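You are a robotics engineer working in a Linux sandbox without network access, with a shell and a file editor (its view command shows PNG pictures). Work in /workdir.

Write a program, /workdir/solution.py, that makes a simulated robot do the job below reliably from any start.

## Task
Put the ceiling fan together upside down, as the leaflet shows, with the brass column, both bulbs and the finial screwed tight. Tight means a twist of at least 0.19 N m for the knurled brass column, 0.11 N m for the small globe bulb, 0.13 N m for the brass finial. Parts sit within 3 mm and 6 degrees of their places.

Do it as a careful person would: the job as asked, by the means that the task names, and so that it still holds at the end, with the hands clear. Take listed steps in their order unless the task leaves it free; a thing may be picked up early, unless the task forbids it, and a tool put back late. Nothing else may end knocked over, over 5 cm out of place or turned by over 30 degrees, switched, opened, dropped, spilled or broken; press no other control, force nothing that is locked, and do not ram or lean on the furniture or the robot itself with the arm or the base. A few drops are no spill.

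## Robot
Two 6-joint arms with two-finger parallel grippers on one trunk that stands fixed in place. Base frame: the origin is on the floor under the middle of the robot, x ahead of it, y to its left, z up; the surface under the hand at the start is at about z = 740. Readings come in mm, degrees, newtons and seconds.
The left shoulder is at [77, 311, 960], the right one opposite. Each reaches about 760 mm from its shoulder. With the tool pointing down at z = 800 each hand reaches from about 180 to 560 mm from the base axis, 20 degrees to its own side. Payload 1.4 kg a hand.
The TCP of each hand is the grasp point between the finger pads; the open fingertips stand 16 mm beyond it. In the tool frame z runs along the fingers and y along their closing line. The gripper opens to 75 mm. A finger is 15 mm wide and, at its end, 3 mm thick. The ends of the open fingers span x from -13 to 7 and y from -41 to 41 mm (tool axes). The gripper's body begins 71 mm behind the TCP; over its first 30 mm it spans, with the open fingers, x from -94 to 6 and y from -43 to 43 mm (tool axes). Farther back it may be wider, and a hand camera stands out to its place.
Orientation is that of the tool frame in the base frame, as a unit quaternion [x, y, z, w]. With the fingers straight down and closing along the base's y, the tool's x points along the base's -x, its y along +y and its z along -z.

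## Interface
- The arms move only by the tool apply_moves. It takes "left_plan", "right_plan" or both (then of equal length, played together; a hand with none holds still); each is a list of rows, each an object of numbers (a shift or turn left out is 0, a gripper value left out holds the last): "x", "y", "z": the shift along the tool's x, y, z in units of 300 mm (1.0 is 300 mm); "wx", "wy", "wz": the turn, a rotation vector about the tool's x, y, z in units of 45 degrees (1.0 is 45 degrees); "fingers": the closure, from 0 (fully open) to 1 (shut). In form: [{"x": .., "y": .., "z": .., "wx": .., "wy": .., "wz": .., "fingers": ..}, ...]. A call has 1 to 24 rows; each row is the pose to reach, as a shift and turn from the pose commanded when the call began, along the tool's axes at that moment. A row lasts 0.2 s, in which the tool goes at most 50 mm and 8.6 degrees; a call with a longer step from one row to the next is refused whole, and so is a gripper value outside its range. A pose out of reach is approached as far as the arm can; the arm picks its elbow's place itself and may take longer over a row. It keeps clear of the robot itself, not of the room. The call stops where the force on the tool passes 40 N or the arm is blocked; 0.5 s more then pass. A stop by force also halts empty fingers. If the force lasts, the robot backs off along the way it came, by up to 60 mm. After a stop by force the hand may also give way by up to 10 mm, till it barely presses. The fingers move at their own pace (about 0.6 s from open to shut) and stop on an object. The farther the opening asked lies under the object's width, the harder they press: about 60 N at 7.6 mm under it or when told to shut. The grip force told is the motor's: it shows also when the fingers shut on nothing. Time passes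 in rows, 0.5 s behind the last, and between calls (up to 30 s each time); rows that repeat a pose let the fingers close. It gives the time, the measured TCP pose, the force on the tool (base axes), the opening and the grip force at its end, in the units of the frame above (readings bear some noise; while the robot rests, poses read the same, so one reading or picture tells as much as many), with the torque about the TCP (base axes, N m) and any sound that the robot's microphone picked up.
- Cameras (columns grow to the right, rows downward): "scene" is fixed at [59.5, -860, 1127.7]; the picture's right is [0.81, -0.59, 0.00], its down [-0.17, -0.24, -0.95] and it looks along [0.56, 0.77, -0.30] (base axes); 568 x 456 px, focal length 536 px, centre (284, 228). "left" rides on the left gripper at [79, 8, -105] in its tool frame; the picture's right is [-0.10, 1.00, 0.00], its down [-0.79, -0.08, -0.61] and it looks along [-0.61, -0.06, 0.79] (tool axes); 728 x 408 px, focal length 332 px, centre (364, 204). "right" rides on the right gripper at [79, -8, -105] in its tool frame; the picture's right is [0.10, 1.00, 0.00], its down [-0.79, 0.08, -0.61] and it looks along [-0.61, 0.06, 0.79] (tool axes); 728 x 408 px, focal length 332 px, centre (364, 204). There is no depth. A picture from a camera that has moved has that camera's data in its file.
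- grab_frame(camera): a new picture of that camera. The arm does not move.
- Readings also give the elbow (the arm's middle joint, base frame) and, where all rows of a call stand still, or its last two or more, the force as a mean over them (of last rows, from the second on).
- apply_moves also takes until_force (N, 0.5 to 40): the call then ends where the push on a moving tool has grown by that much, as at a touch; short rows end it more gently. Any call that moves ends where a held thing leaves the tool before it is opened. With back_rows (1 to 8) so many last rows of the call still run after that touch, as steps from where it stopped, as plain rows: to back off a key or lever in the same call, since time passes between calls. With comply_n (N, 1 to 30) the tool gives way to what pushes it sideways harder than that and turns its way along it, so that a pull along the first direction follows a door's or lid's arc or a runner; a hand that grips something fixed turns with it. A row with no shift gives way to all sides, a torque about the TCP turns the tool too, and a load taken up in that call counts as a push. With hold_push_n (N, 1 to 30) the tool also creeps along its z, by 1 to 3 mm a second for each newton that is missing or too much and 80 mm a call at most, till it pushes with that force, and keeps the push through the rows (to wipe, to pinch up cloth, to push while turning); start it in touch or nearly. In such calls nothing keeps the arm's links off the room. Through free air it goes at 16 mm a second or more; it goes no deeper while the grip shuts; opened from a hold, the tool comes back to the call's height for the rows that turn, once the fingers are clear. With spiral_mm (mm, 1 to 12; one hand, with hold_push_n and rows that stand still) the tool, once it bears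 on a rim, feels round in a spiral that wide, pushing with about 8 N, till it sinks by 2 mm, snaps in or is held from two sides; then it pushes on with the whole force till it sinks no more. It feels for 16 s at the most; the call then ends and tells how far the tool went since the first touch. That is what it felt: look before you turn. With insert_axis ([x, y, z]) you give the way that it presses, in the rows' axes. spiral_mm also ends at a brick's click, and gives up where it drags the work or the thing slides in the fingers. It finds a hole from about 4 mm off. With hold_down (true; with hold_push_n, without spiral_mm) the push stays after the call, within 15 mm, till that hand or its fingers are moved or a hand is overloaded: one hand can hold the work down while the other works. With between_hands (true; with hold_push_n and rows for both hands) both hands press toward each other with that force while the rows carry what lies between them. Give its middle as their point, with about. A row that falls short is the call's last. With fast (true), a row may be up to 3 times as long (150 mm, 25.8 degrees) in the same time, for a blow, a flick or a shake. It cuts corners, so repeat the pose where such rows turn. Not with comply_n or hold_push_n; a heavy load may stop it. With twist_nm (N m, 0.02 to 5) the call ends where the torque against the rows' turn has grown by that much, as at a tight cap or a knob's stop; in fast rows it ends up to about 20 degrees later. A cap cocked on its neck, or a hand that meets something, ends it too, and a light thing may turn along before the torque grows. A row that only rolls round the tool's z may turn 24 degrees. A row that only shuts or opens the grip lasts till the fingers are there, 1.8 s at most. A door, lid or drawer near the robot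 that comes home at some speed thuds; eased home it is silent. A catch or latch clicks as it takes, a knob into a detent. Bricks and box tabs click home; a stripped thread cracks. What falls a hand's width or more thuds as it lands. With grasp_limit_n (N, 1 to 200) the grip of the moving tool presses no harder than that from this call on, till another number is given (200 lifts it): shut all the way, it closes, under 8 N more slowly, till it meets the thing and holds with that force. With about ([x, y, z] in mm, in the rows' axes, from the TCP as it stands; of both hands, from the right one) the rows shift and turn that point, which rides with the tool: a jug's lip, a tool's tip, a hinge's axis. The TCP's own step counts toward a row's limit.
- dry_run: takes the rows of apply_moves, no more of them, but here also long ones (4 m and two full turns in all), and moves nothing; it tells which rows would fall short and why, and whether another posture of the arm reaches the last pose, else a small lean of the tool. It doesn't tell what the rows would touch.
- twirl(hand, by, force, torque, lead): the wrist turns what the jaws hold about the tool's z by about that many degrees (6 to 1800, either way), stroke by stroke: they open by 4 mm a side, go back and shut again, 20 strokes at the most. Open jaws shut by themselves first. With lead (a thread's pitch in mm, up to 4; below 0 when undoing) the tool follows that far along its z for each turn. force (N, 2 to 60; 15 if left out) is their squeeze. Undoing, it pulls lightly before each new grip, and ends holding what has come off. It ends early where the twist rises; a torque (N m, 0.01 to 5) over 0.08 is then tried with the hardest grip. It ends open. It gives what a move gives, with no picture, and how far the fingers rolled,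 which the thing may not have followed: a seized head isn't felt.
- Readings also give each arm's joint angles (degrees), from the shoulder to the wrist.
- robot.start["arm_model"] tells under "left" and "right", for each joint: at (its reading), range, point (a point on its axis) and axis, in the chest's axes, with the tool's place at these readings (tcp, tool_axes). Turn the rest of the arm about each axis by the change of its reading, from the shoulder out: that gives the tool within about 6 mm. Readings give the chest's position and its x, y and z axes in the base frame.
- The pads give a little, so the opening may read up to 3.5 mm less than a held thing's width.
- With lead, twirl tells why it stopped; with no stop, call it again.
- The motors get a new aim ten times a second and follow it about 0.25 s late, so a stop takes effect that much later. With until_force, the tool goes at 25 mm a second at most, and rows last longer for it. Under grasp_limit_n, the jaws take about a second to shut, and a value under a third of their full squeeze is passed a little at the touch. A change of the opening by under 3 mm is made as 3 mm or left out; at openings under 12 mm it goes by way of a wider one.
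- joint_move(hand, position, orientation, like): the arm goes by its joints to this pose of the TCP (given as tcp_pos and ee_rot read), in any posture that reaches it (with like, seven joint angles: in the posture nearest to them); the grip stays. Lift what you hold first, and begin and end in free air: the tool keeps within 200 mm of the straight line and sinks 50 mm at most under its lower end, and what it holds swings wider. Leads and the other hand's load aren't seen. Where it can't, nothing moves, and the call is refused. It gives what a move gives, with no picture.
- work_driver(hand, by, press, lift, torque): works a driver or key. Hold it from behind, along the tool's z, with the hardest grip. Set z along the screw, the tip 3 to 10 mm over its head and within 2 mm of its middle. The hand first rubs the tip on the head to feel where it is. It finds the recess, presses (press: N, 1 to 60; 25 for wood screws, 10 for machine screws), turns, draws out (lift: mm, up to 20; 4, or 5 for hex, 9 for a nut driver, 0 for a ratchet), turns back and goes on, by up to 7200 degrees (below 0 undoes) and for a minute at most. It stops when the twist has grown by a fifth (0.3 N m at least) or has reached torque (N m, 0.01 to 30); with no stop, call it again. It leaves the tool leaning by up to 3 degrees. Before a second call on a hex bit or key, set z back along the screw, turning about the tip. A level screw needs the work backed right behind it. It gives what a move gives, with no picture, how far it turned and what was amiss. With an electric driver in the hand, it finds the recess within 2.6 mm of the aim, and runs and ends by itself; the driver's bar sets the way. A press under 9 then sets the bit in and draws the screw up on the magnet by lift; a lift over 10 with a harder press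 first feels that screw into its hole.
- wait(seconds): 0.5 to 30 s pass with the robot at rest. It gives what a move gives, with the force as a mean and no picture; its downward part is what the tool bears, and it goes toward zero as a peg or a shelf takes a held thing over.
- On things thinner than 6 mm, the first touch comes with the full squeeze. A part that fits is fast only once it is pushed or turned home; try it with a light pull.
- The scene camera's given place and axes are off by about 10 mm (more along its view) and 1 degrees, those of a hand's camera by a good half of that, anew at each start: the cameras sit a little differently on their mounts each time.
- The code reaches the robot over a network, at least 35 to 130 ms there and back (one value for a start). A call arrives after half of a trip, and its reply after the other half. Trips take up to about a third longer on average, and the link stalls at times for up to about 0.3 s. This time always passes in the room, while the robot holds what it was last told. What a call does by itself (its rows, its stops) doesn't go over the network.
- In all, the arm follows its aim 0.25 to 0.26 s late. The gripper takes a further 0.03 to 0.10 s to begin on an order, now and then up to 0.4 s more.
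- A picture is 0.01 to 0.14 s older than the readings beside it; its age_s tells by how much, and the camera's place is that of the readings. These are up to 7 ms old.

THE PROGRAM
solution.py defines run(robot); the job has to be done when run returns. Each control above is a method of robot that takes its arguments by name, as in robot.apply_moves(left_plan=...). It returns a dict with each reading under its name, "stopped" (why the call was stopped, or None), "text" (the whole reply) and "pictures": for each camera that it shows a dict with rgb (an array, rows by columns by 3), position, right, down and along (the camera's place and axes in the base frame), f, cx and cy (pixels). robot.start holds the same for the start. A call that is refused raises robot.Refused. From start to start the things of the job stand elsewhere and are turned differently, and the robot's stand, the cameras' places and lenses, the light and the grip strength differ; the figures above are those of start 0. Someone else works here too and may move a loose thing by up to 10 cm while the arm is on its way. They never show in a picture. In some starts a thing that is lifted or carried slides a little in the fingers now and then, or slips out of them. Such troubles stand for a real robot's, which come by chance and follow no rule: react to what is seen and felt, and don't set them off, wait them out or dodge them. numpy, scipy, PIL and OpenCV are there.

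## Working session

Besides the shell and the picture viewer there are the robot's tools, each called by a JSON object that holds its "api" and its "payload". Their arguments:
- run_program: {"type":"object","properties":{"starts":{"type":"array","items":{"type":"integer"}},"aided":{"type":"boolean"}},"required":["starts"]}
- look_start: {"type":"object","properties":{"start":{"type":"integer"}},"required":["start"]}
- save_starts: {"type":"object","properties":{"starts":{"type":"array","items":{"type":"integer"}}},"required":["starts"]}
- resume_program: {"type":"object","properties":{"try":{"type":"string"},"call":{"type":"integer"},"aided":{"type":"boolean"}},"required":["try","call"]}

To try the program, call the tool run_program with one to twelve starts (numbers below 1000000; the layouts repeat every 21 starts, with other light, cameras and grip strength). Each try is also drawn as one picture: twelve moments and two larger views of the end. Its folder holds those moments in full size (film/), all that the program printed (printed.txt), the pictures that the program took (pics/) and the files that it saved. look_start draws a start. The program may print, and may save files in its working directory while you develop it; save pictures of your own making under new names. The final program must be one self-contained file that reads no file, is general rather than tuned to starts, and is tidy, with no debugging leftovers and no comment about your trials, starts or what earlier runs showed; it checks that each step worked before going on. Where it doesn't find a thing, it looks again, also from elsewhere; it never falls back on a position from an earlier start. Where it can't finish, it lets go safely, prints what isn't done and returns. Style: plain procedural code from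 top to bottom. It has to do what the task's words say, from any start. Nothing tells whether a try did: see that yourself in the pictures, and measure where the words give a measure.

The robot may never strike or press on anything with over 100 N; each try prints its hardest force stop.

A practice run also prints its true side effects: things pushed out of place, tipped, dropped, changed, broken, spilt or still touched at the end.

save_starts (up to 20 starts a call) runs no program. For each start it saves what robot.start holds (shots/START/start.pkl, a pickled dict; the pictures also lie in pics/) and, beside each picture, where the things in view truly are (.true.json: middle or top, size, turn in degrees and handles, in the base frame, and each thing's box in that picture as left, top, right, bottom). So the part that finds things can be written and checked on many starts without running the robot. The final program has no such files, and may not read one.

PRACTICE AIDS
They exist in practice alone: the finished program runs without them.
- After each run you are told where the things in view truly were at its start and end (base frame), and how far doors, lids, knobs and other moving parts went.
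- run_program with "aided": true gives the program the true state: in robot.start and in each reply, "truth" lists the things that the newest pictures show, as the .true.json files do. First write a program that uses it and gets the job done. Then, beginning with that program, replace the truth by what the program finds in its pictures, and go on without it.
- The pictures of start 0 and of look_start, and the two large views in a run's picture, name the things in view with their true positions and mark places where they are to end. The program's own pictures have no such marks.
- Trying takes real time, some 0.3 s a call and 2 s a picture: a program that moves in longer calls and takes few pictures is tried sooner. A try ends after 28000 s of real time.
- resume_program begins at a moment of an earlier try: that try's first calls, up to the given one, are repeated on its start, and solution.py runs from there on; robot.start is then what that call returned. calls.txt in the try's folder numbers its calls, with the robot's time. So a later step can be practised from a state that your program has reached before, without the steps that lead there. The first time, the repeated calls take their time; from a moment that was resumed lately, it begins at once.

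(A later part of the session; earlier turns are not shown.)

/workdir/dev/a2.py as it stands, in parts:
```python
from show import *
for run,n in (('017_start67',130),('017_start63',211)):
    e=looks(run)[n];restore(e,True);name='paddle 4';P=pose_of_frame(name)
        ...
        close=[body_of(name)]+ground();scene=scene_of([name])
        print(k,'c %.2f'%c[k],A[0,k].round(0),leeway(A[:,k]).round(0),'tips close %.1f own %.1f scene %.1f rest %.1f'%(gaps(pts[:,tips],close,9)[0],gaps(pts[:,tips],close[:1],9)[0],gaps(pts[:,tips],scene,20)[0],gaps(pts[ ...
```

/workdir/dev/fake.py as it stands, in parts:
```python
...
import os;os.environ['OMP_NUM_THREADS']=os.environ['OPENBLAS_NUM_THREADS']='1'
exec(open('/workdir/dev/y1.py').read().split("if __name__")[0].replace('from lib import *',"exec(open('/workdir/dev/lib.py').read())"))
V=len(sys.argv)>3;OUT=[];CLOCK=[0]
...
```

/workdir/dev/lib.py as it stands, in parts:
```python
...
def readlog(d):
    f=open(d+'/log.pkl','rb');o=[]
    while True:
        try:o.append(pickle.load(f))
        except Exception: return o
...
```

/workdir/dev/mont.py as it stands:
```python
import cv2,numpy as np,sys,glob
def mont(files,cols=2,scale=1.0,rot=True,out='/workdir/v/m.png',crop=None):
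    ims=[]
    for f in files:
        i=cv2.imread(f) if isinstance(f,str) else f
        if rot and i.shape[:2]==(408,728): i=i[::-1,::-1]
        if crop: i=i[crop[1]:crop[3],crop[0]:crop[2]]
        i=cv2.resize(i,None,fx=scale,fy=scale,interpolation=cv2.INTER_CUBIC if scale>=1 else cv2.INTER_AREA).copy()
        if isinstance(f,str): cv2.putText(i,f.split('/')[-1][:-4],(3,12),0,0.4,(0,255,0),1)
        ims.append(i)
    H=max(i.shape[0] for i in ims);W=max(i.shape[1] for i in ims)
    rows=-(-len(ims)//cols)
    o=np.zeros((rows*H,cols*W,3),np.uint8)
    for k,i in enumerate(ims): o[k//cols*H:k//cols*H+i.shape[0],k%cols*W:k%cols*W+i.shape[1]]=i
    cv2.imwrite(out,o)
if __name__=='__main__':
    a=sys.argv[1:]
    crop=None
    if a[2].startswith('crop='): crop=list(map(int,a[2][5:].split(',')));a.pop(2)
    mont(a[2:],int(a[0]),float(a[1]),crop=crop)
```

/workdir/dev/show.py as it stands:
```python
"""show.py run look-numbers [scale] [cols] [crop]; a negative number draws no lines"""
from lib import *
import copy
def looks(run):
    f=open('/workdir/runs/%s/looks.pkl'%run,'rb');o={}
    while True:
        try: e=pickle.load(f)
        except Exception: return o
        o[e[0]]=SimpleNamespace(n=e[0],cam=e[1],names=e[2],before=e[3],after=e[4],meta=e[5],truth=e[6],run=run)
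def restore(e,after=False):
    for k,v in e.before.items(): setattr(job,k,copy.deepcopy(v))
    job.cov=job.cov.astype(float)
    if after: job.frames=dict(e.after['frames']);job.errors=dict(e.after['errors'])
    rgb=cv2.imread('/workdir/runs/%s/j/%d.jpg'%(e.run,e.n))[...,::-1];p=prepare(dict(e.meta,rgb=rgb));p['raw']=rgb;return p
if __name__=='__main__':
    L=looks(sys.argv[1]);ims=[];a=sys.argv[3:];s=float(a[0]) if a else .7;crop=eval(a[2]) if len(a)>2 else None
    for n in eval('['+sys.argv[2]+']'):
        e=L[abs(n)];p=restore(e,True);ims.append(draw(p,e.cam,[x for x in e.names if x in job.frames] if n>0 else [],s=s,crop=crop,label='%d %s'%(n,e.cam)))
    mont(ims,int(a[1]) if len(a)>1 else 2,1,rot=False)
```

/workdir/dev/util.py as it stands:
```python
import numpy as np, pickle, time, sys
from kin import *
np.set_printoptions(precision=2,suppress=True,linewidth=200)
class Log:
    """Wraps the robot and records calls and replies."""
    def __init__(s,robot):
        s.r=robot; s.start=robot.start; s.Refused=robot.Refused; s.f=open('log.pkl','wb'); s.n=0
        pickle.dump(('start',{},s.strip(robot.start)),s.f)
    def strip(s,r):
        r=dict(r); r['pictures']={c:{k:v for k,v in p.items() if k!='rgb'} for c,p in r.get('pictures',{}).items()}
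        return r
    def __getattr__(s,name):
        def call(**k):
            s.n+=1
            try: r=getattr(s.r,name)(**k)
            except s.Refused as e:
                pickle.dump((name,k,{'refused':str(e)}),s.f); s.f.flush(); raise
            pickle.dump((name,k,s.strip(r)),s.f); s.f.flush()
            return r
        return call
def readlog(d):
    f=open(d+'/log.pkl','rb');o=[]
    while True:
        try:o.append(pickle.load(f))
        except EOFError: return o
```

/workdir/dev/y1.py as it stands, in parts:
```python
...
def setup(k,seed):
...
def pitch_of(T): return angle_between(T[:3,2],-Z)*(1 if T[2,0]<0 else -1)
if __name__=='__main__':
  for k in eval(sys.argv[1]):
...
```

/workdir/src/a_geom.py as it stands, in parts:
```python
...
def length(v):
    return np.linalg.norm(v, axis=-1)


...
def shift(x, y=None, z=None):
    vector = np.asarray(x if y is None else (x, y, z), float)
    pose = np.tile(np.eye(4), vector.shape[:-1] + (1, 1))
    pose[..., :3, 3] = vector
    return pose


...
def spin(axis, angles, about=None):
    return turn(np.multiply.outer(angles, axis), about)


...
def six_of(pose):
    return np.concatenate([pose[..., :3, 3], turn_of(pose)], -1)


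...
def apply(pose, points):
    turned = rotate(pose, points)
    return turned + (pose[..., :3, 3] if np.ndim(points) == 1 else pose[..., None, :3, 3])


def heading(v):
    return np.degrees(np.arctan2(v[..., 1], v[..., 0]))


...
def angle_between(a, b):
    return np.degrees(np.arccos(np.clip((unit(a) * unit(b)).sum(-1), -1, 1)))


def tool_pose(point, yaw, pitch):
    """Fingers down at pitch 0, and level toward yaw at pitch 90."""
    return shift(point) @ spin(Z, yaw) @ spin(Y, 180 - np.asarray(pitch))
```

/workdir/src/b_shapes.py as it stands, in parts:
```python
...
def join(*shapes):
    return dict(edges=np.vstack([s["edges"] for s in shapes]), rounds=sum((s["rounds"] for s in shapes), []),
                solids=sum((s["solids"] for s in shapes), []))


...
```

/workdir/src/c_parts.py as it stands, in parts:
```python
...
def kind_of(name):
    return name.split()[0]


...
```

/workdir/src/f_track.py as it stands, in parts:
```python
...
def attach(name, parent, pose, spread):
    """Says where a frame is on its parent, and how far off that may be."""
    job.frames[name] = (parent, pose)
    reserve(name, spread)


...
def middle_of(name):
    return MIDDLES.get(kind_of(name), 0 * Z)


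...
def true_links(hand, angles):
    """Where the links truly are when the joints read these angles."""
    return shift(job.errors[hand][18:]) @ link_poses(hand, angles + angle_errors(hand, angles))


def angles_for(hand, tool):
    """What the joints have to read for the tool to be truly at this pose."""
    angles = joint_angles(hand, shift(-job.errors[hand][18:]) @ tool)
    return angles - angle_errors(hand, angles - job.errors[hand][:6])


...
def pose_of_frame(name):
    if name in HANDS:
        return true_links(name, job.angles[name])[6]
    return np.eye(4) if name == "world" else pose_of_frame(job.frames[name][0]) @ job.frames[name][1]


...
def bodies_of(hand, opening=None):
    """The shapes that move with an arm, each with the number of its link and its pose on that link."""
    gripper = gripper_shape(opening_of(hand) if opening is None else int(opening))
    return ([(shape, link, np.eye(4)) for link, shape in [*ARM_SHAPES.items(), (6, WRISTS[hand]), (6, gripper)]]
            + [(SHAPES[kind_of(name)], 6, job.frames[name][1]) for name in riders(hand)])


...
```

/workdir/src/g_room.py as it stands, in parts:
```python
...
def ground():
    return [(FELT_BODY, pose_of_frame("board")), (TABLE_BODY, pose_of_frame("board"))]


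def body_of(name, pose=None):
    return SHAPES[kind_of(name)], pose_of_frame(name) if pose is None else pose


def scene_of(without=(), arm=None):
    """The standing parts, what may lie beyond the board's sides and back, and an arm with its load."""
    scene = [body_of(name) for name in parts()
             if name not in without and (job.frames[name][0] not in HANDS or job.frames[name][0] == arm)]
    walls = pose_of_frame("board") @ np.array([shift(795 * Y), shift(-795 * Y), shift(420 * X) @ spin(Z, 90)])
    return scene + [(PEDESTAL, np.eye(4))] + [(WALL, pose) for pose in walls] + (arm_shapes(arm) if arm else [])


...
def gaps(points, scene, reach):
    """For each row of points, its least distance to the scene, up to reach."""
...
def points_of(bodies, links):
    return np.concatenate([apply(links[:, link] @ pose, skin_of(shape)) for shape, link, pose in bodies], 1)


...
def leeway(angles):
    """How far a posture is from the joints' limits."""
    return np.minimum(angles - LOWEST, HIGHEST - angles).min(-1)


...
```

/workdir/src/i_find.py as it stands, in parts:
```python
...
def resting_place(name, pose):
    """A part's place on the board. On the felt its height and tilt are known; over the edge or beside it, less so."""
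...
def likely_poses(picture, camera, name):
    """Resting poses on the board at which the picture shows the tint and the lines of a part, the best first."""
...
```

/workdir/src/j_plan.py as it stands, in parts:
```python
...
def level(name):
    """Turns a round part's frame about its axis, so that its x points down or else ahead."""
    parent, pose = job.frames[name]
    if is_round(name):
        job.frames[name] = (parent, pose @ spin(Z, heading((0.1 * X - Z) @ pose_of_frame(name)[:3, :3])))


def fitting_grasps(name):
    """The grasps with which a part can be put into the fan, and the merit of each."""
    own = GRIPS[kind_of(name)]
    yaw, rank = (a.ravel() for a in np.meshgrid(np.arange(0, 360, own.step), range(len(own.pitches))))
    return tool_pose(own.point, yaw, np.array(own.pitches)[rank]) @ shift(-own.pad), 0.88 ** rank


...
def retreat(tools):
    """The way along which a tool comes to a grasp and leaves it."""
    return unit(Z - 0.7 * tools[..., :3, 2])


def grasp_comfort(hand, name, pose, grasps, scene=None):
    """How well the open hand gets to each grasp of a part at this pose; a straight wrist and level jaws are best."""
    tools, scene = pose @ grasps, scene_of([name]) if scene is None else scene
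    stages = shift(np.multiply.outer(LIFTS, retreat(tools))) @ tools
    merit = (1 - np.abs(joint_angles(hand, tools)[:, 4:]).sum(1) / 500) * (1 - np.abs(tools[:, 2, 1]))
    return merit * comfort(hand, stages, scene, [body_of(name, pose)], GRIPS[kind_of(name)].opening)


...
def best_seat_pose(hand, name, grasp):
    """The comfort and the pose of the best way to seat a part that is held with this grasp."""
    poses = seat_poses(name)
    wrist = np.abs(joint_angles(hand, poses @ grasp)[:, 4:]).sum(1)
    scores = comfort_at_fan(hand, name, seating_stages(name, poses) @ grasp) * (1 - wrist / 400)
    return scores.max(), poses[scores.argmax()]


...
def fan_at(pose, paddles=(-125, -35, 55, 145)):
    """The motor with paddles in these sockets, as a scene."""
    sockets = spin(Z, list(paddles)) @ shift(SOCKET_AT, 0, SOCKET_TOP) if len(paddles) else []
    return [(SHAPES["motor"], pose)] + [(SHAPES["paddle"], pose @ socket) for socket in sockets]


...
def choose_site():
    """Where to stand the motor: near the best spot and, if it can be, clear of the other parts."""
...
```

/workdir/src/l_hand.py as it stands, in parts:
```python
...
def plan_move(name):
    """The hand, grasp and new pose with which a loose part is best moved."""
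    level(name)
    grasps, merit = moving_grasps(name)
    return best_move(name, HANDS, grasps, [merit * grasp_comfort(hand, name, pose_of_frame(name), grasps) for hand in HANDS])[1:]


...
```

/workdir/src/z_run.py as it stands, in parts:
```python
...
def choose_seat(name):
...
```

```bash
cd /workdir/dev; cat > a4.py <<'E'
exec(open('/workdir/dev/y1.py').read().split("if __name__")[0])
for seed in (0,1,2):
  put=setup(1,seed);choose_site();print('site',six_of(job.site).round(),job.errors['left'][:6].round(1),job.errors['right'][:6].round(1))
  first=-129;put('motor',job.site@spin(Z,first+LAST_TURN))
  for name,(turned,bearing) in PADDLE_TURNS.items():
    socket=45+90*round((bearing-first-turned-45)/90);job.seats[name]=("motor",spin(Z,socket)@shift(SOCKET_AT,0,SEATS["paddle"].height));attach(name,*job.seats[name],[1]*6);job.done.append(name)
  for n in ORDER[4:]: del job.frames[n]
  for n in ORDER[4:]:
    choose_seat(n);own=GRIPS[kind_of(n)];o=[]
    pitches=sorted(set(own.pitches)|({38,44,80} if n=='finial' else {34,40,76} if 'bulb' in n else set()))
    for h in HANDS:
        for p in pitches:
            g=tool_pose(own.point,np.arange(0,360,90 if n=='pan' else 360),p)@shift(-own.pad)
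            o.append('%s%d:%s'%(h[0],p,'/'.join('%.2f'%best_seat_pose(h,n,x)[0] for x in g[:2])))
    print(' ',n,' '.join(o))
    attach(n,*job.seats[n],[1]*6);job.done.append(n)
E
python a4.py
```

```text
site [481.   0. 749.   0.   0.   0.] [ 0.1 -0.1  0.4  0.3 -0.8  0.7] [ 0.7  0.6 -0.4 -3.8 -0.9  0.1]
  cover l36:0.98 l42:0.98 l48:0.98 l54:0.98 l60:0.93 r36:0.98 r42:0.98 r48:0.98 r54:0.98 r60:0.98
  pan l38:0.81/0.82 l44:0.80/0.81 l48:0.80/0.80 l52:0.79/0.80 l56:0.79/0.79 r38:0.90/0.00 r44:0.89/0.29 r48:0.89/0.58 r52:0.89/0.70 r56:0.88/0.69
  column l42:0.98 l48:0.98 l54:0.98 l60:0.98 l66:0.98 l72:0.98 l78:0.98 r42:0.98 r48:0.98 r54:0.98 r60:0.98 r66:0.98 r72:0.98 r78:0.98
  bulb 1 l34:0.90 l40:0.94 l46:0.96 l52:0.99 l58:0.99 l64:0.99 l70:0.99 l76:0.99 r34:0.00 r40:0.02 r46:0.23 r52:0.32 r58:0.48 r64:0.56 r70:0.62 r76:0.71
  bulb 2 l34:0.00 l40:0.00 l46:0.00 l52:0.06 l58:0.07 l64:0.10 l70:0.08 l76:0.40 r34:0.34 r40:0.75 r46:0.78 r52:0.81 r58:0.82 r64:0.86 r70:0.88 r76:0.91
  shade l50:0.98 l56:0.98 l60:0.98 l64:0.98 l68:0.98 r50:0.98 r56:0.98 r60:0.98 r64:0.98 r68:0.98
  washer l38:0.98 l42:0.98 l46:0.98 l50:0.98 r38:0.98 r42:0.98 r46:0.98 r50:0.98
  finial l38:0.98 l44:0.98 l50:0.98 l56:0.98 l62:0.98 l68:0.98 l74:0.98 l80:0.98 r38:0.98 r44:0.98 r50:0.98 r56:0.98 r62:0.98 r68:0.98 r74:0.98 r80:0.98
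site [481.   0. 749.   0.   0.   0.] [ 0.2  0.5  0.2 -3.9  1.4  0.9] [-0.3  0.3  0.2  0.9  0.   1.1]
  cover l36:0.98 l42:0.98 l48:0.98 l54:0.98 l60:0.93 r36:0.98 r42:0.98 r48:0.98 r54:0.98 r60:0.98
  pan l38:0.81/0.82 l44:0.80/0.81 l48:0.80/0.80 l52:0.79/0.80 l56:0.79/0.79 r38:0.90/0.00 r44:0.89/0.57 r48:0.89/0.71 r52:0.89/0.70 r56:0.88/0.69
  column l42:0.98 l48:0.98 l54:0.98 l60:0.98 l66:0.98 l72:0.98 l78:0.98 r42:0.98 r48:0.98 r54:0.98 r60:0.98 r66:0.98 r72:0.98 r78:0.98
  bulb 1 l34:0.90 l40:0.94 l46:0.96 l52:0.99 l58:0.99 l64:0.99 l70:0.99 l76:0.99 r34:0.00 r40:0.02 r46:0.23 r52:0.32 r58:0.48 r64:0.56 r70:0.72 r76:0.71
  bulb 2 l34:0.00 l40:0.00 l46:0.00 l52:0.06 l58:0.07 l64:0.10 l70:0.08 l76:0.33 r34:0.63 r40:0.75 r46:0.78 r52:0.80 r58:0.82 r64:0.86 r70:0.88 r76:0.91
  shade l50:0.98 l56:0.98 l60:0.98 l64:0.98 l68:0.98 r50:0.98 r56:0.98 r60:0.98 r64:0.98 r68:0.98
  washer l38:0.98 l42:0.98 l46:0.98 l50:0.98 r38:0.98 r42:0.98 r46:0.98 r50:0.98
  finial l38:0.98 l44:0.98 l50:0.98 l56:0.98 l62:0.98 l68:0.98 l74:0.98 l80:0.98 r38:0.98 r44:0.98 r50:0.98 r56:0.98 r62:0.98 r68:0.98 r74:0.98 r80:0.98
site [481.   0. 749.   0.   0.   0.] [ 0.1 -0.3 -0.2 -7.3  2.7  2.3] [-0.2  0.5  0.2 -1.7  1.5 -0.6]
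  cover l36:0.98 l42:0.98 l48:0.98 l54:0.98 l60:0.93 r36:0.98 r42:0.98 r48:0.98 r54:0.98 r60:0.98
  pan l38:0.81/0.82 l44:0.80/0.81 l48:0.80/0.80 l52:0.79/0.80 l56:0.79/0.79 r38:0.90/0.00 r44:0.89/0.42 r48:0.89/0.71 r52:0.89/0.70 r56:0.88/0.69
  column l42:0.98 l48:0.98 l54:0.98 l60:0.98 l66:0.98 l72:0.98 l78:0.98 r42:0.98 r48:0.98 r54:0.98 r60:0.98 r66:0.98 r72:0.98 r78:0.98
  bulb 1 l34:0.90 l40:0.94 l46:0.96 l52:0.99 l58:0.99 l64:0.99 l70:0.99 l76:0.99 r34:0.00 r40:0.02 r46:0.23 r52:0.32 r58:0.48 r64:0.56 r70:0.62 r76:0.73
  bulb 2 l34:0.00 l40:0.00 l46:0.00 l52:0.06 l58:0.07 l64:0.10 l70:0.08 l76:0.29 r34:0.47 r40:0.75 r46:0.78 r52:0.80 r58:0.82 r64:0.86 r70:0.88 r76:0.91
  shade l50:0.98 l56:0.98 l60:0.98 l64:0.98 l68:0.98 r50:0.98 r56:0.98 r60:0.98 r64:0.98 r68:0.98
  washer l38:0.98 l42:0.98 l46:0.98 l50:0.98 r38:0.98 r42:0.98 r46:0.98 r50:0.98
  finial l38:0.98 l44:0.98 l50:0.98 l56:0.98 l62:0.98 l68:0.98 l74:0.98 l80:0.98 r38:0.98 r44:0.98 r50:0.98 r56:0.98 r62:0.98 r68:0.98 r74:0.98 r80:0.98
```

```bash
cd /workdir/dev; cat > a5.py <<'E'
from show import *
L=looks('017_start63')
def detail(name,P,hand='left'):
    gone = ["motor", *ORDER[:ORDER.index(name) + 1]];scene=scene_of(gone) + fan_at(job.site)
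    grasps,merit=fitting_grasps(name);c=merit*grasp_comfort(hand,name,P,grasps,scene);tools=P@grasps
    st=shift(np.multiply.outer(LIFTS,retreat(tools)))@tools;A=angles_for(hand,st)
    ks=[k for k in range(len(grasps)) if abs(tools[k,2,1])<.2 and tools[k,2,2]<0]
    print(name,six_of(P).round(1),'head %.0f tilt %.1f'%(heading(P[:3,2]),angle_between(P[:3,2],Z)),'best %.2f'%c.max())
    for k in ks:
        links=true_links(hand,A[0,k][None]);pts=points_of(bodies_of(hand,GRIPS[kind_of(name)].opening)[1:5],links).astype(np.float32);tips=length(pts[0]-links[0,6,:3,3])<GRIPS[kind_of(name)].opening/2+18
        close=[body_of(name,P)]+ground()
        print('  ',k,'c %.2f'%c[k],A[0,k].round(0),leeway(A[:,k]).round(0),'tips close %.1f own %.1f scene %.1f rest %.1f'%(gaps(pts[:,tips],close,9)[0],gaps(pts[:,tips],close[:1],9)[0],gaps(pts[:,tips],scene,20)[0],gaps(pts[:,~tips],scene+close,30)[0]))
restore(L[46],True);level('finial');detail('finial',pose_of_frame('finial'));level('bulb 2');detail('bulb 2',pose_of_frame('bulb 2'))
for n in('finial','bulb 2'):
    h,g,p=plan_move(n);detail(n,p)
print([ (t['name'],t['centre'],t['yaw']) for t in L[46].truth if 'fin' in t['name'] or 'bulb' in t['name']])
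E
python a5.py
```

```text
finial [503.8 430.5 762.7  60.9  72.6 -53.5] head -74 tilt 90.2 best 0.17
   0 c 0.02 [  2.  58.  74.  47. -20.  73.] [41. 37. 32.] tips close 0.4 own 9.0 scene 20.0 rest 14.3
   23 c 0.00 [  3.  74.  41.  77. -16.  75.] [11.  6. -2.] tips close -0.4 own 9.0 scene 20.0 rest 13.2
   24 c 0.00 [  1.  61.  70.  50. -25.  70.] [38. 34. 29.] tips close -0.1 own 9.0 scene 20.0 rest 11.0
   47 c 0.00 [  2.  78.  37.  80. -22.  72.] [ 8.  3. -7.] tips close -0.9 own 9.0 scene 20.0 rest 9.0
   48 c 0.17 [  4.  55.  77.  44. -14.  76.] [42. 40. 35.] tips close 0.9 own 9.0 scene 20.0 rest 17.6
   71 c 0.00 [  5.  72.  44.  75. -11.  77.] [13.  8.  1.] tips close 0.1 own 9.0 scene 20.0 rest 16.4
   72 c 0.00 [ -1.  65.  66.  54. -31.  68.] [34. 31. 25.] tips close -0.4 own 9.0 scene 20.0 rest 1.5
   95 c 0.00 [  0.  82.  31.  84. -27.  70.] [  4.  -3. -12.] tips close -1.2 own 9.0 scene 20.0 rest 6.6
   96 c 0.00 [ -2.  69.  61.  58. -36.  64.] [30. 26. 20.] tips close -0.7 own 9.0 scene 20.0 rest 1.8
   119 c 0.00 [ -1.  91.  18.  93. -32.  67.] [ -5. -10. -13.] tips close -1.4 own 9.0 scene 20.0 rest 0.0
bulb 2 [397.8 365.2 756.2 -69.   44.4  87.4] head 109 tilt 72.7 best 0.03
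   0 c 0.00 [ 32.  34. 117.  26.  19. -77.] [41. 41. 42.] tips close -0.6 own 7.6 scene 13.0 rest 9.6
   1 c 0.00 [ 31.  42. 103.  45.  16. -83.] [35. 35. 33.] tips close -1.3 own 7.3 scene 11.7 rest 6.5
   24 c 0.00 [ 29.  32. 119.  24.  13. -80.] [38. 38. 38.] tips close -0.2 own 7.6 scene 12.9 rest 10.1
   25 c 0.00 [ 28.  40. 104.  44.  11. -86.] [32. 32. 33.] tips close -0.8 own 7.3 scene 12.4 rest 10.1
   48 c 0.00 [ 34.  37. 115.  28.  25. -74.] [44. 44. 45.] tips close -0.9 own 7.6 scene 13.2 rest 6.6
   49 c 0.00 [ 33.  44. 102.  45.  22. -80.] [38. 38. 32.] tips close -1.6 own 7.3 scene 11.0 rest 4.1
   72 c 0.03 [ 26.  30. 120.  23.   7. -83.] [35. 35. 35.] tips close 0.4 own 7.5 scene 12.9 rest 12.2
   73 c 0.00 [ 25.  39. 104.  45.   5. -89.] [29. 29. 29.] tips close -0.2 own 7.3 scene 13.3 rest 11.3
   96 c 0.00 [ 36.  40. 112.  30.  30. -71.] [47. 48. 47.] tips close -1.1 own 7.6 scene 13.5 rest 3.2
   97 c 0.00 [ 35.  46. 101.  46.  27. -78.] [40. 37. 31.] tips close -1.7 own 7.3 scene 10.5 rest 0.1
finial [500.7 430.  762.6  57.9  75.9 -57.9] head -75 tilt 90.0 best 0.78
   0 c 0.78 [  3.  62.  66.  56. -18.  74.] [32. 28. 23.] tips close 2.2 own 9.0 scene 20.0 rest 17.0
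   24 c 0.51 [  1.  65.  63.  58. -24.  71.] [30. 26. 20.] tips close 1.8 own 9.0 scene 20.0 rest 11.9
   48 c 0.63 [  5.  59.  69.  54. -12.  76.] [34. 30. 25.] tips close 2.8 own 9.0 scene 20.0 rest 20.2
   72 c 0.00 [ -1.  68.  59.  62. -29.  69.] [26. 22. 17.] tips close 1.4 own 9.0 scene 20.0 rest -0.6
   96 c 0.02 [ -2.  73.  54.  66. -34.  65.] [22. 17. 12.] tips close 1.2 own 9.0 scene 20.0 rest 3.3
bulb 2 [398.5 368.4 757.8 -68.1  49.9  90.4] head 108 tilt 74.0 best 0.61
   0 c 0.47 [ 32.  38. 110.  35.  19. -77.] [41. 41. 42.] tips close 2.2 own 7.6 scene 14.8 rest 8.2
   24 c 0.61 [ 30.  36. 111.  33.  13. -80.] [38. 38. 38.] tips close 2.6 own 7.6 scene 15.0 rest 9.9
   48 c 0.20 [ 34.  41. 108.  36.  24. -74.] [44. 44. 41.] tips close 1.9 own 7.6 scene 14.7 rest 6.0
   72 c 0.57 [ 27.  34. 113.  33.   7. -83.] [35. 35. 35.] tips close 3.2 own 7.5 scene 15.3 rest 11.2
   96 c 0.11 [ 37.  44. 105.  39.  30. -71.] [47. 44. 38.] tips close 1.8 own 7.6 scene 14.7 rest 5.0
[('small globe bulb', [403.0, 382.0, 761.0], -40.0), ('small globe bulb', [387.0, -376.0, 761.0], -160.0), ('brass finial', [521.0, 407.0, 761.0], -166.0)]
```

```bash
cd /workdir/dev; awk '$1>68 && $1<166' ../runs/017_start66/trace.txt | sed 's/board [^;]*;//; s/\(pan\|cover\|shade\|column\|P[1-4]\|washer\|finial\|motor\) [0-9]*\/[^;]*;//g' | cut -c1-230 | head -48; awk '$1>255 && $1<320' ../runs/017_start66/trace.txt | sed 's/board [^;]*;//; s/\(pan\|cover\|shade\|column\|P[1-4]\|washer\|finial\|motor\) [0-9]*\/[^;]*;//g' | cut -c1-230 | head -30
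```

```text
  68.4 #15 L       P4 163/0.63[0 -0.6 0.7]
  68.4 = plan_move bulb 1 right -> [416 -394 756 70 48 -93]
  68.4 > take right bulb 1 [-3 -3 40 -98 60 -44]
  78.6  #16 R     B1 53/0.63[-0.1 -0.3 -0.8]
  82.0  #17 R  B1 53/0.59[1 -0.1 0.4]
  84.1  #18 R  B1 51/0.52[-0.9 1.1 0.1]
  86.0  #19 R  B1 51/0.51
  87.9  #20 R  B1 51/0.38
  89.3  FAILED in close_on : the fingers did not get the bulb 1
  89.3 > clear_hands 
  94.1  #21 L         B1 14/0.03
  98.5 #22 R           B2 29/0.40
  98.5 = plan_move bulb 1 right -> [366 -435 755 -6 74 8]
  98.5 > take right bulb 1 [-4 0 39 0 116 0]
 105.5  #23 R     B1 50/0.66[10.5 -0.4 0.6]; B2 44/0.62
 105.5  FAILED in take : the bulb 1 lies otherwise than it seemed
 105.5 > clear_hands 
 105.5  #24 L          B1 10/0.40
 111.1 #25 R           B2 29/0.39
 111.1 = plan_move bulb 1 right -> [368 -416 755 13 73 -18]
 111.1 > take right bulb 1 [-3 -3 38 -58 72 -29]
 117.2  #26 R     B1 50/0.61[-0.4 -0.7 -1.7]
 120.0  #27 R  B1 50/0.50[0.9 0.8 0]
 122.4  #28 R  B1 50/0.50[0.9 -0.2 0]
 124.2  #29 R  B1 51/0.47
 125.8  FAILED in close_on : the fingers did not get the bulb 1
 125.8 > clear_hands 
 129.2  #30 L         B1 10/0.31
 133.7 #31 R           B2 29/0.39
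 133.7 = plan_move bulb 1 right -> [369 -416 755 13 73 -18]
 133.7 > take right bulb 1 [-3 -3 38 -59 73 -28]
 140.2  #32 R     B1 51/0.57[-3.8 1.2 2.7]
 143.2  #33 R  B1 51/0.48[-1.5 -0.6 0.1]
 145.2  #34 R  B1 50/0.52[0.3 -0.7 0.1]
 147.1  #35 R  B1 51/0.48[-1 -0.3 0.3]
 148.7  = close_on F[1.1 0.1 0.1] M[0.03 0.05 -0.03] o31.6 g35 [20.6 32.2 4.6 58.4 -72.7 27.8] motor[543 -52 835] y18 t0 bulb[434 -298 761] y-174 t74 bulb[649 -218 761] y17 t74
 150.9 #36 R  B1 39/0.40
 150.9 > lay_down right bulb 1 [369 -416 755 13 73 -18]
 155.3  #37 R   B1 40/0.41[0.6 -1.8 -0.1]
 162.9  #38 R   B1 58/0.45[-0.5 -3.6 -7.5]
 165.7 #39 R           B1 55/0.57[-0.6 0.8 1.7]; B2 17/0.49
 165.7 = plan_move bulb 2 None -> 
 165.7 = plan_move finial None -> 
 165.7 CHECKPOINT fit_paddle 2 call 100 cpu 32 real 739
 165.7 > shove [481 0 749 0 0 51]
 165.7  = miss_of_motor [-53 49.5] 33.1 motor[543 -52 835] y18 t0
 266.1  #65 R       B2 62/0.44[1.1 0.1 -0.8]
 269.5  #66 R    B2 61/0.29
 271.8  #67 R    B2 60/0.39
 273.4  = close_on F[-0.6 0.3 0.6] M[0.03 0.02 0.04] o30.0 g36 [-5 -23.2 36.9 -140.8 -28.2 -27.7] motor[499 -5 835] y49 t0 bulb[434 -298 761] y-174 t74 bulb[394 -433 761] y106 t74
 275.9 #68 R    B2 48/0.40
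 275.9 > lay_down right bulb 2 [436 -384 755 -53 60 70]
 279.0  SOUND heard: thud
 279.0  STOPPED stopped in row 9 (right hand): the held thing left the tool; the commanded pose is now the measured one
 279.8  FAILED in lay_down : the right arm was stopped: stopped in row 9 (right hand): the held thing left the tool; the commanded pose is now the measured one
 279.8 > clear_hands 
 279.8  = forget bulb 2
 280.8  #69 L          washer 34/0.87
 284.9 #70 R           B1 34/0.60; B2 17/0.54[4 -1.9 -2.3]
 284.9 = plan_move bulb 2 right -> [453 -362 754 27 71 -36]
 284.9 > take right bulb 2 [-4 0 38 -16 106 -17]
 292.8  #71 R     B1 39/0.42; B2 51/0.73
 292.8  FAILED in take : the bulb 2 lies otherwise than it seemed
 292.8 > clear_hands 
 292.8  #72 L          washer 34/0.86
 299.5 #73 R           B1 34/0.61; B2 22/0.46
 299.5 = plan_move bulb 2 right -> [456 -414 754 -31 69 41]
 299.5 > take right bulb 2 [-3 0 42 139 13 105]
 304.7  #74 R      B2 60/0.61
 307.9  #75 R   B2 62/0.53[0.8 0.1 0.2]
 310.0  #76 R   B2 48/0.64[0.8 -0.3 0.2]
 311.8  #77 R   B2 48/0.64
 313.7  #78 R   B2 48/0.62
 315.4  = close_on F[-1.5 0.3 -0.2] M[0.04 -0.01 0] o30.4 g36 [-31.9 -6.1 21.5 -140.5 -12.9 -103.3] motor[499 -5 835] y49 t0 bulb[542 -391 761] y-117 t74 bulb[394 -433 761] y106 t74
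 317.6 #79 R   B2 55/0.63
 317.6 > lay_down right bulb 2 [456 -414 754 -31 69 41]
```

```bash
cd /workdir/dev; python show.py 017_start66 "17,20,29,35,36,65,67,68" 0.9 4 "(200,40,560,380)"; python tru.py 017_start66 "[16,20,26,29,35,65,67]" "bulb 1" 2>&1 | cut -c1-200; cat tru.py; python - <<'E'
from lib import *
for i,(n,k,r) in enumerate(readlog('/workdir/runs/017_start66')):
    if n=='apply_moves' and 'grasp_limit_n' in k and 60<r['t']<150: print(r['t'],r['right_opening'],r['right_grasp_force'])
E
```

```text
16 r 78.6 board est [ 629.3 -215.6  764. ] yaw -88 tilt 73.1 true ([642.0, -210.0, 761.0], 103.0, 74) 
20 r 87.9 board est [ 630.  -215.3  764.2] yaw -87 tilt 73.9 true ([647.0, -211.0, 761.0], 37.0, 74) 
26 r 117.2 board est [ 638.9 -216.5  764.2] yaw -76 tilt 73.9 true ([650.0, -212.0, 761.0], 20.0, 74) 
29 r 124.2 board est [ 640.2 -216.5  764.2] yaw -80 tilt 72.0 true ([652.0, -214.0, 761.0], 14.0, 74) 
35 r 147.1 board est [ 640.4 -222.4  764. ] yaw -71 tilt 72.2 true ([649.0, -218.0, 761.0], 17.0, 74) 
65 r 266.1 board est [ 392.9 -430.7  764.7] yaw 0 tilt 72.8 true ([394.0, -433.0, 761.0], 106.0, 74) 
67 r 271.8 board est [ 392.7 -430.5  764.7] yaw 1 tilt 72.9 true ([394.0, -433.0, 761.0], 106.0, 74) 
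"""tru.py run looks name: truth and estimate"""
from show import *
L=looks(sys.argv[1]);name=sys.argv[3]
for n in eval(sys.argv[2]):
    e=L[n];restore(e,True)
    if name not in job.frames: print(n,'unknown',[(t['centre'],t['yaw'],t['tilt']) for t in e.truth if KIND.get(t['name'])==kind_of(name)]);continue
    P=pose_of_frame(name);c=apply(P,[123.7,0,-4.5] if kind_of(name)=='paddle' else middle_of(name))
    T=[t for t in e.truth if KIND.get(t['name'])==kind_of(name)];t=min(T,key=lambda t:length(c-t['centre'])) if T else None
    print(n,e.cam[0],'%.1f'%job.reply['t'],job.frames[name][0],'est',c.round(1),'yaw %.0f tilt %.1f'%(heading(P[:3,0]),angle_between(P[:3,2],Z)),'true',t and (t['centre'],t['yaw'],t['tilt']),offset(name).round(1) if name in job.seats else '')
62.9 74.9 0.1
65.4 74.9 0.2
74.6 46.0 0.0
89.3 39.4 34.3
90.1 51.5 0.0
100.4 46.4 0.1
113.0 46.4 0.1
125.8 37.4 36.2
126.7 48.8 0.0
136.2 45.6 0.0
148.7 31.6 35.0
```

View /workdir/v/m.png

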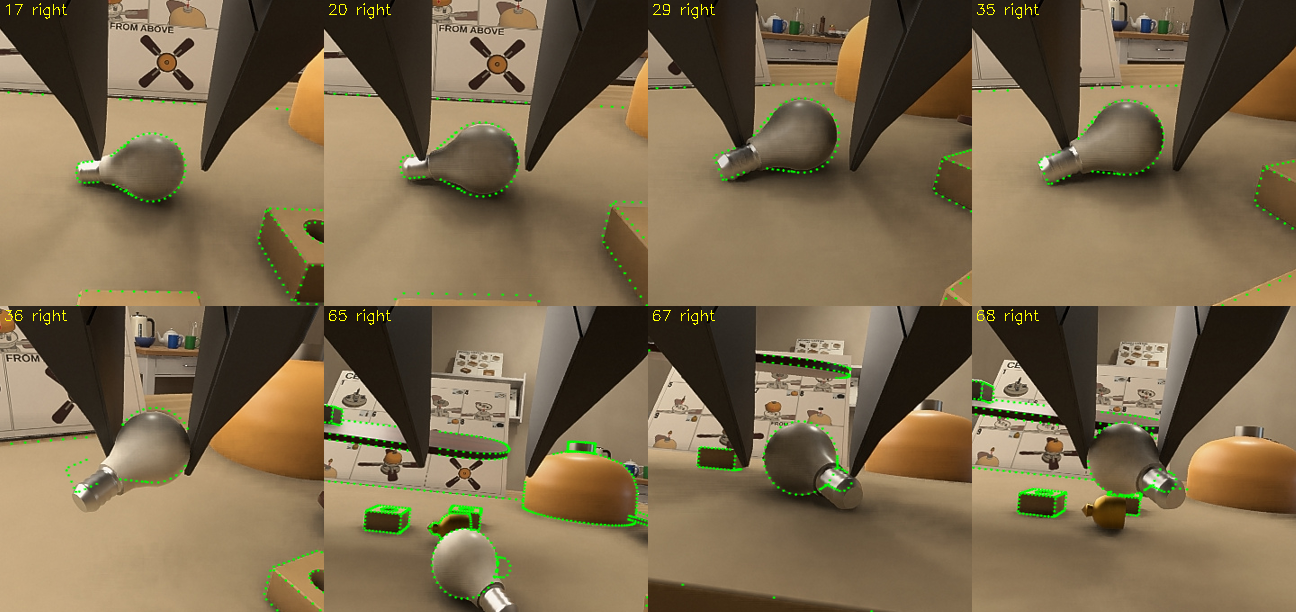

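```bash
cd /workdir/dev; sed -n 1,154p ../src/d_edges.py
```

```text
# ---------------------------------------------------------------- fitting shapes to pictures
# Poses here are in the camera's frame. Blinds are the (shape, pose, margin) of what may hide a shape.

BEVEL = 0.9     # how far a seen edge may lie outside or inside the true one


def prepare(picture):
    """Adds what the edge search needs to a camera's picture."""
    smooth = cv2.GaussianBlur(picture["rgb"].astype(np.float32), (0, 0), 0.7)
    channels = cv2.transform(smooth, np.array([[1 / 3, 1 / 3, 1 / 3], [1, -1, 0], [0, 1, -1]]))
    slopes = [cv2.Sobel(channels, cv2.CV_32F, *d, scale=0.125) for d in ((1, 0), (0, 1))]
    return dict(rgb=smooth, floor=1.5 + 0.025 * channels[..., 0], slopes=slopes, f=picture["f"],
                centre=np.array([picture["cx"], picture["cy"]]) - 0.5)


def project(picture, points):
    return points[..., :2] / np.maximum(points[..., 2:], 1.0) * picture["f"] + picture["centre"]


def inside(picture, pixels, border=3):
    height, width = picture["floor"].shape
    return ((pixels > border) & (pixels < [width - 1 - border, height - 1 - border])).all(-1)


def sample(image, pixels):
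    pixels = pixels.astype(np.float32)
    return cv2.remap(image, pixels[..., 0], pixels[..., 1], cv2.INTER_LINEAR, borderMode=cv2.BORDER_REPLICATE)


def visible_lines(picture, shape, pose, blinds):
    """The points on the shape's lines that the picture can show; their tangents keep the shape on one side."""
    rows, shown = contour(shape, inv(pose)[:3, 3])
    points = apply(pose, rows[:, :3])
    keep = np.flatnonzero(shown & (points[:, 2] > 25) & inside(picture, project(picture, points)))
    for other, other_pose, margin in [(shape, pose, -0.4), *blinds]:
        back = inv(other_pose)
        keep = keep[~hidden(apply(back, points[keep]), back[:3, 3], other, margin)]
    rows = rows[keep]
    side = (np.cross(rows[:, 3:6], rows[:, :3] - inv(pose)[:3, 3]) * rows[:, 6:9]).sum(1)
    lines = dict(points=rows[:, :3], tangents=rows[:, 3:6] * np.where(side < 0, -1, 1)[:, None],
                 normals=unit(rows[:, 6:9]), tones=rows[:, 10])
    return dict(lines, weights=np.minimum(1, length(trace(picture, lines, pose)[1]) * rows[:, 9] / 4))


def trace(picture, lines, pose):
    """The pixels of the lines' points, and their outward normals, as long as a millimetre of line."""
    points = apply(pose, lines["points"])
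    pixels = project(picture, points)
    along = project(picture, points + rotate(pose, lines["tangents"])) - pixels
    return pixels, along[..., ::-1] * [1, -1]


def edge_candidates(picture, pixels, normals, tones, reach):
    """Offsets along each normal at which the contrast peaks, and how much each is like such an edge."""
    steps = np.arange(-reach - 1, reach + 1.1, 1.0)
    pixels = pixels[:, None] + steps[:, None] * normals[:, None]
    slope_x, slope_y = (sample(slope, pixels) for slope in picture["slopes"])
    across = slope_x * normals[:, None, :1] + slope_y * normals[:, None, 1:]
    contrast = length(across)
    aligned = contrast ** 2 / ((slope_x ** 2 + slope_y ** 2).sum(2) + 0.3)
    likeness = contrast ** 2 / (contrast ** 2 + sample(picture["floor"], pixels) ** 2) * aligned ** 4
    likeness *= np.where(across[..., 0] * tones[:, None] > 0, 0.15, 1.0)
    before, here, after = contrast[:, :-2], contrast[:, 1:-1], contrast[:, 2:]
    peak = (here > before) & (here >= after)
    offsets = steps[1:-1] + peak * 0.5 * (before - after) / np.minimum(before - 2 * here + after, -1e-6)
    return offsets, peak * likeness[:, 1:-1] * np.sqrt(here / (here.max(1, keepdims=True) + 1e-6))


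def edge_distances(picture):
    """For 24 directions, each pixel's distance to an edge that gets lighter that way; then to one of either sense."""
    if "distances" not in picture:
        slopes = [(slope * (100 / picture["floor"][..., None])).astype(np.int16) for slope in picture["slopes"]]
        rows, columns = np.nonzero(cv2.Canny(*slopes, 60, 110, L2gradient=True))
        slope = np.stack([s[rows, columns] for s in picture["slopes"]], -1)
        strongest = slope[np.arange(len(rows)), length(slope).argmax(1)]
        direction = heading(strongest) + 180 * ((strongest * slope[:, 0]).sum(1) < 0)
        maps = []
        for angle in range(0, 360, 15):
            blank, these = np.ones(picture["floor"].shape, np.uint8), np.abs(wrap(direction - angle)) < 16
            blank[rows[these], columns[these]] = 0
            maps.append(cv2.convertScaleAbs(cv2.distanceTransform(blank, cv2.DIST_L2, 3).clip(0, 60), alpha=4))
        picture["distances"] = np.stack(maps + [np.minimum(maps[k], maps[k - 12]) for k in range(24)])
    return picture["distances"]


def overlap(picture, lines, poses, slack):
    """The share of the lines that lies within about slack pixels of a like edge, for each of the poses."""
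    pixels, normals = trace(picture, lines, poses)
    seen = inside(picture, pixels)
    layer = np.round(heading(normals) / 15).astype(int) % 24 + 24 * (lines["tones"] == 0)
    columns, rows = np.moveaxis(np.round(pixels).astype(int) * seen[..., None], -1, 0)
    closeness = np.exp(-0.5 * (np.arange(256) / 4 / slack) ** 2)[edge_distances(picture)[layer, rows, columns]]
    return np.where(seen, closeness, 0.25) @ lines["weights"] / lines["weights"].sum()


def pixel_rates(picture, lines, pose, middle):
    """How far each line point moves along its normal as the shape is nudged about its middle, and as it swells."""
    pixels, normals = trace(picture, lines, pose)
    probes = [*apply(nudge(0.01 * np.eye(6), middle) @ pose, lines["points"]),
              apply(pose, lines["points"] + 0.01 * lines["normals"])]
    return pixels, unit(normals), 100 * ((project(picture, np.array(probes)) - pixels) * unit(normals)).sum(-1).T


def search(picture, lines, pose, middle, prior, blur):
    """The likeliest nudges of the shape, by drawing from the prior and closing in on the best draws."""
    some = {key: values[::1 + len(values) // 90] for key, values in lines.items()}
    root, dice = np.linalg.cholesky(prior), np.random.default_rng(0)
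    parents, scale = np.zeros((1, 6)), 1.3
    while True:
        draws = parents[np.arange(900) % len(parents)] + dice.normal(size=(900, 6)) * scale
        draws[:len(parents)] = parents
        slack = max(1.3, 0.3 * blur * scale)
        scores = 40 * overlap(picture, some, nudge(draws @ root.T, middle) @ pose, slack) - (draws ** 2).sum(1) / 2
        order = np.argsort(-scores)
        if blur * scale < 2:
            return draws[order[:8]].mean(0) @ root.T
        parents, scale = draws[order[:int(6 + 40 * scale)]], scale * 0.45


def align(picture, shape, pose, middle, prior, blinds):
    """Nudges a shape onto the picture's edges, given the covariance of that nudge.

    Bevels and glints make a part look a little thicker or thinner, so the shape may also swell.
    Returns the nudge, its new covariance, the amount of line in view and the share of it that matches.
    """
    six, swell, firmness = np.zeros(6), 0.0, np.linalg.inv(block_diag(prior, BEVEL ** 2))
    lines = visible_lines(picture, shape, pose, blinds)
    if lines["weights"].sum() < 4:
        return six, prior, 0.0, 0.0
    rates = pixel_rates(picture, lines, pose, middle)[2][:, :6]
    blur = np.sqrt(np.average(((rates @ prior) * rates).sum(1), weights=lines["weights"]))
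    if blur > 1.5:
        six = search(picture, lines, pose, middle, prior, blur)
    for stage, width in enumerate((2.0, 1.3, 0.9, 0.7)):
        now = nudge(six, middle) @ pose
        if stage in (0, 2):
            lines = visible_lines(picture, shape, now, blinds)
        if lines["weights"].sum() < 4:
            return 0 * six, prior, 0.0, 0.0
        pixels, normals, rates = pixel_rates(picture, lines, now, middle + six[:3])
        pixels = pixels + normals * rates[:, 6:] * swell
        offsets, likeness = edge_candidates(picture, pixels, normals, lines["tones"], int(2.5 * width + 1.5))
        step = np.zeros(7)
        for _ in range(5):
            share = likeness * np.exp(-0.5 * ((offsets - (rates @ step)[:, None]) / width) ** 2)
            total = share.sum(1)
            aims = (share * offsets).sum(1) / (total + 1e-9)
            trust = lines["weights"] * total / (total + 0.2) / (0.5 + width ** 2)
            normal = firmness + rates.T @ (rates * trust[:, None])
            step = np.linalg.solve(normal, rates.T @ (aims * trust) - firmness @ np.r_[six, swell])
        six, swell = np.r_[six[:3] + step[:3], turn_of(turn(step[3:6]) @ turn(six[3:]))], swell + step[6]
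    return six, np.linalg.inv(normal)[:6, :6], lines["weights"].sum(), np.average(total.clip(0, 1), weights=lines["weights"])
```

```bash
cd /workdir/dev; cat > a6.py <<'E'
from show import *
L=looks('017_start66');name='bulb 2'
for n in (65,66,67):
    e=L[n];p=restore(e,True);pose=job.frames[name][1];mid=apply(pose,middle_of(name))
    t0=time.time();o=[]
    for a in range(0,360,30):
        attach(name,*resting_place(name,spin(Z,a,mid)@pose));s=fit(p,e.cam,name);o.append('%d:%.0f/%.2f/%.1f(%+.0f)'%(heading((spin(Z,a)@pose)[:3,2]),s.amount,s.share,s.evidence,length(s.six[3:])))
    print(n,' '.join(o),'%.1fs'%(time.time()-t0))
    attach(name,*resting_place(name,pose))
    print('  likely',[(heading(q[:3,2]).round(),(apply(q,middle_of(name))-mid).round().tolist()[:2]) for q in likely_poses(p,e.cam,name)])
E
python a6.py
```

```text
65 144:62/0.47/9.8(+5) 174:36/0.62/11.5(+0) -155:39/0.63/12.8(+2) -125:61/0.54/14.5(+12) -95:56/0.37/3.4(+12) -65:57/0.34/2.0(+2) -35:59/0.34/2.1(+3) -5:62/0.37/4.2(+12) 24:60/0.61/18.3(+8) 54:59/0.52/12.4(+20) 84:52/0.42/6.0(+8) 114:62/0.39/5.4(+18) 0.8s
  likely [(np.float64(-100.0), [365.0, 32.0]), (np.float64(120.0), [370.0, 36.0]), (np.float64(100.0), [377.0, 19.0]), (np.float64(80.0), [372.0, 19.0]), (np.float64(-120.0), [366.0, 28.0]), (np.float64(-60.0), [376.0, 32.0]), (np.float64(-80.0), [376.0, 28.0]), (np.float64(60.0), [376.0, 24.0]), (np.float64(140.0), [379.0, 16.0]), (np.float64(40.0), [375.0, 20.0])]
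66 144:42/0.34/1.4(+7) 174:36/0.37/2.6(+1) -155:38/0.39/3.6(+2) -125:61/0.31/0.1(+8) -95:52/0.23/-3.9(+3) -65:52/0.24/-3.3(+8) -35:61/0.26/-2.5(+11) -5:56/0.29/-0.8(+2) 24:62/0.42/7.2(+8) 54:61/0.39/4.8(+20) 84:51/0.23/-3.4(+2) 114:55/0.26/-2.2(+6) 0.8s
  likely [(np.float64(120.0), [370.0, 188.0]), (np.float64(160.0), [303.0, 157.0]), (np.float64(-40.0), [291.0, 143.0]), (np.float64(140.0), [291.0, 152.0]), (np.float64(-60.0), [280.0, 140.0]), (np.float64(-20.0), [295.0, 155.0]), (np.float64(160.0), [295.0, 153.0]), (np.float64(-20.0), [299.0, 159.0]), (np.float64(120.0), [322.0, 172.0]), (np.float64(100.0), [294.0, 139.0])]
67 144:59/0.42/6.9(+2) 174:36/0.50/7.3(+0) -155:39/0.50/7.7(+1) -125:57/0.44/7.6(+7) -95:52/0.32/0.9(+2) -65:58/0.32/0.8(+12) -35:61/0.35/2.7(+6) -5:55/0.37/3.7(+8) 24:60/0.56/15.4(+8) 54:60/0.57/15.4(+22) 84:51/0.43/6.5(+2) 114:52/0.41/5.2(+9) 0.8s
  likely [(np.float64(140.0), [75.0, 120.0]), (np.float64(140.0), [259.0, -8.0]), (np.float64(120.0), [78.0, 124.0]), (np.float64(140.0), [231.0, -8.0]), (np.float64(140.0), [31.0, 96.0]), (np.float64(120.0), [58.0, 112.0]), (np.float64(120.0), [378.0, 300.0]), (np.float64(40.0), [235.0, -8.0]), (np.float64(140.0), [375.0, -12.0]), (np.float64(40.0), [239.0, -8.0])]
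```

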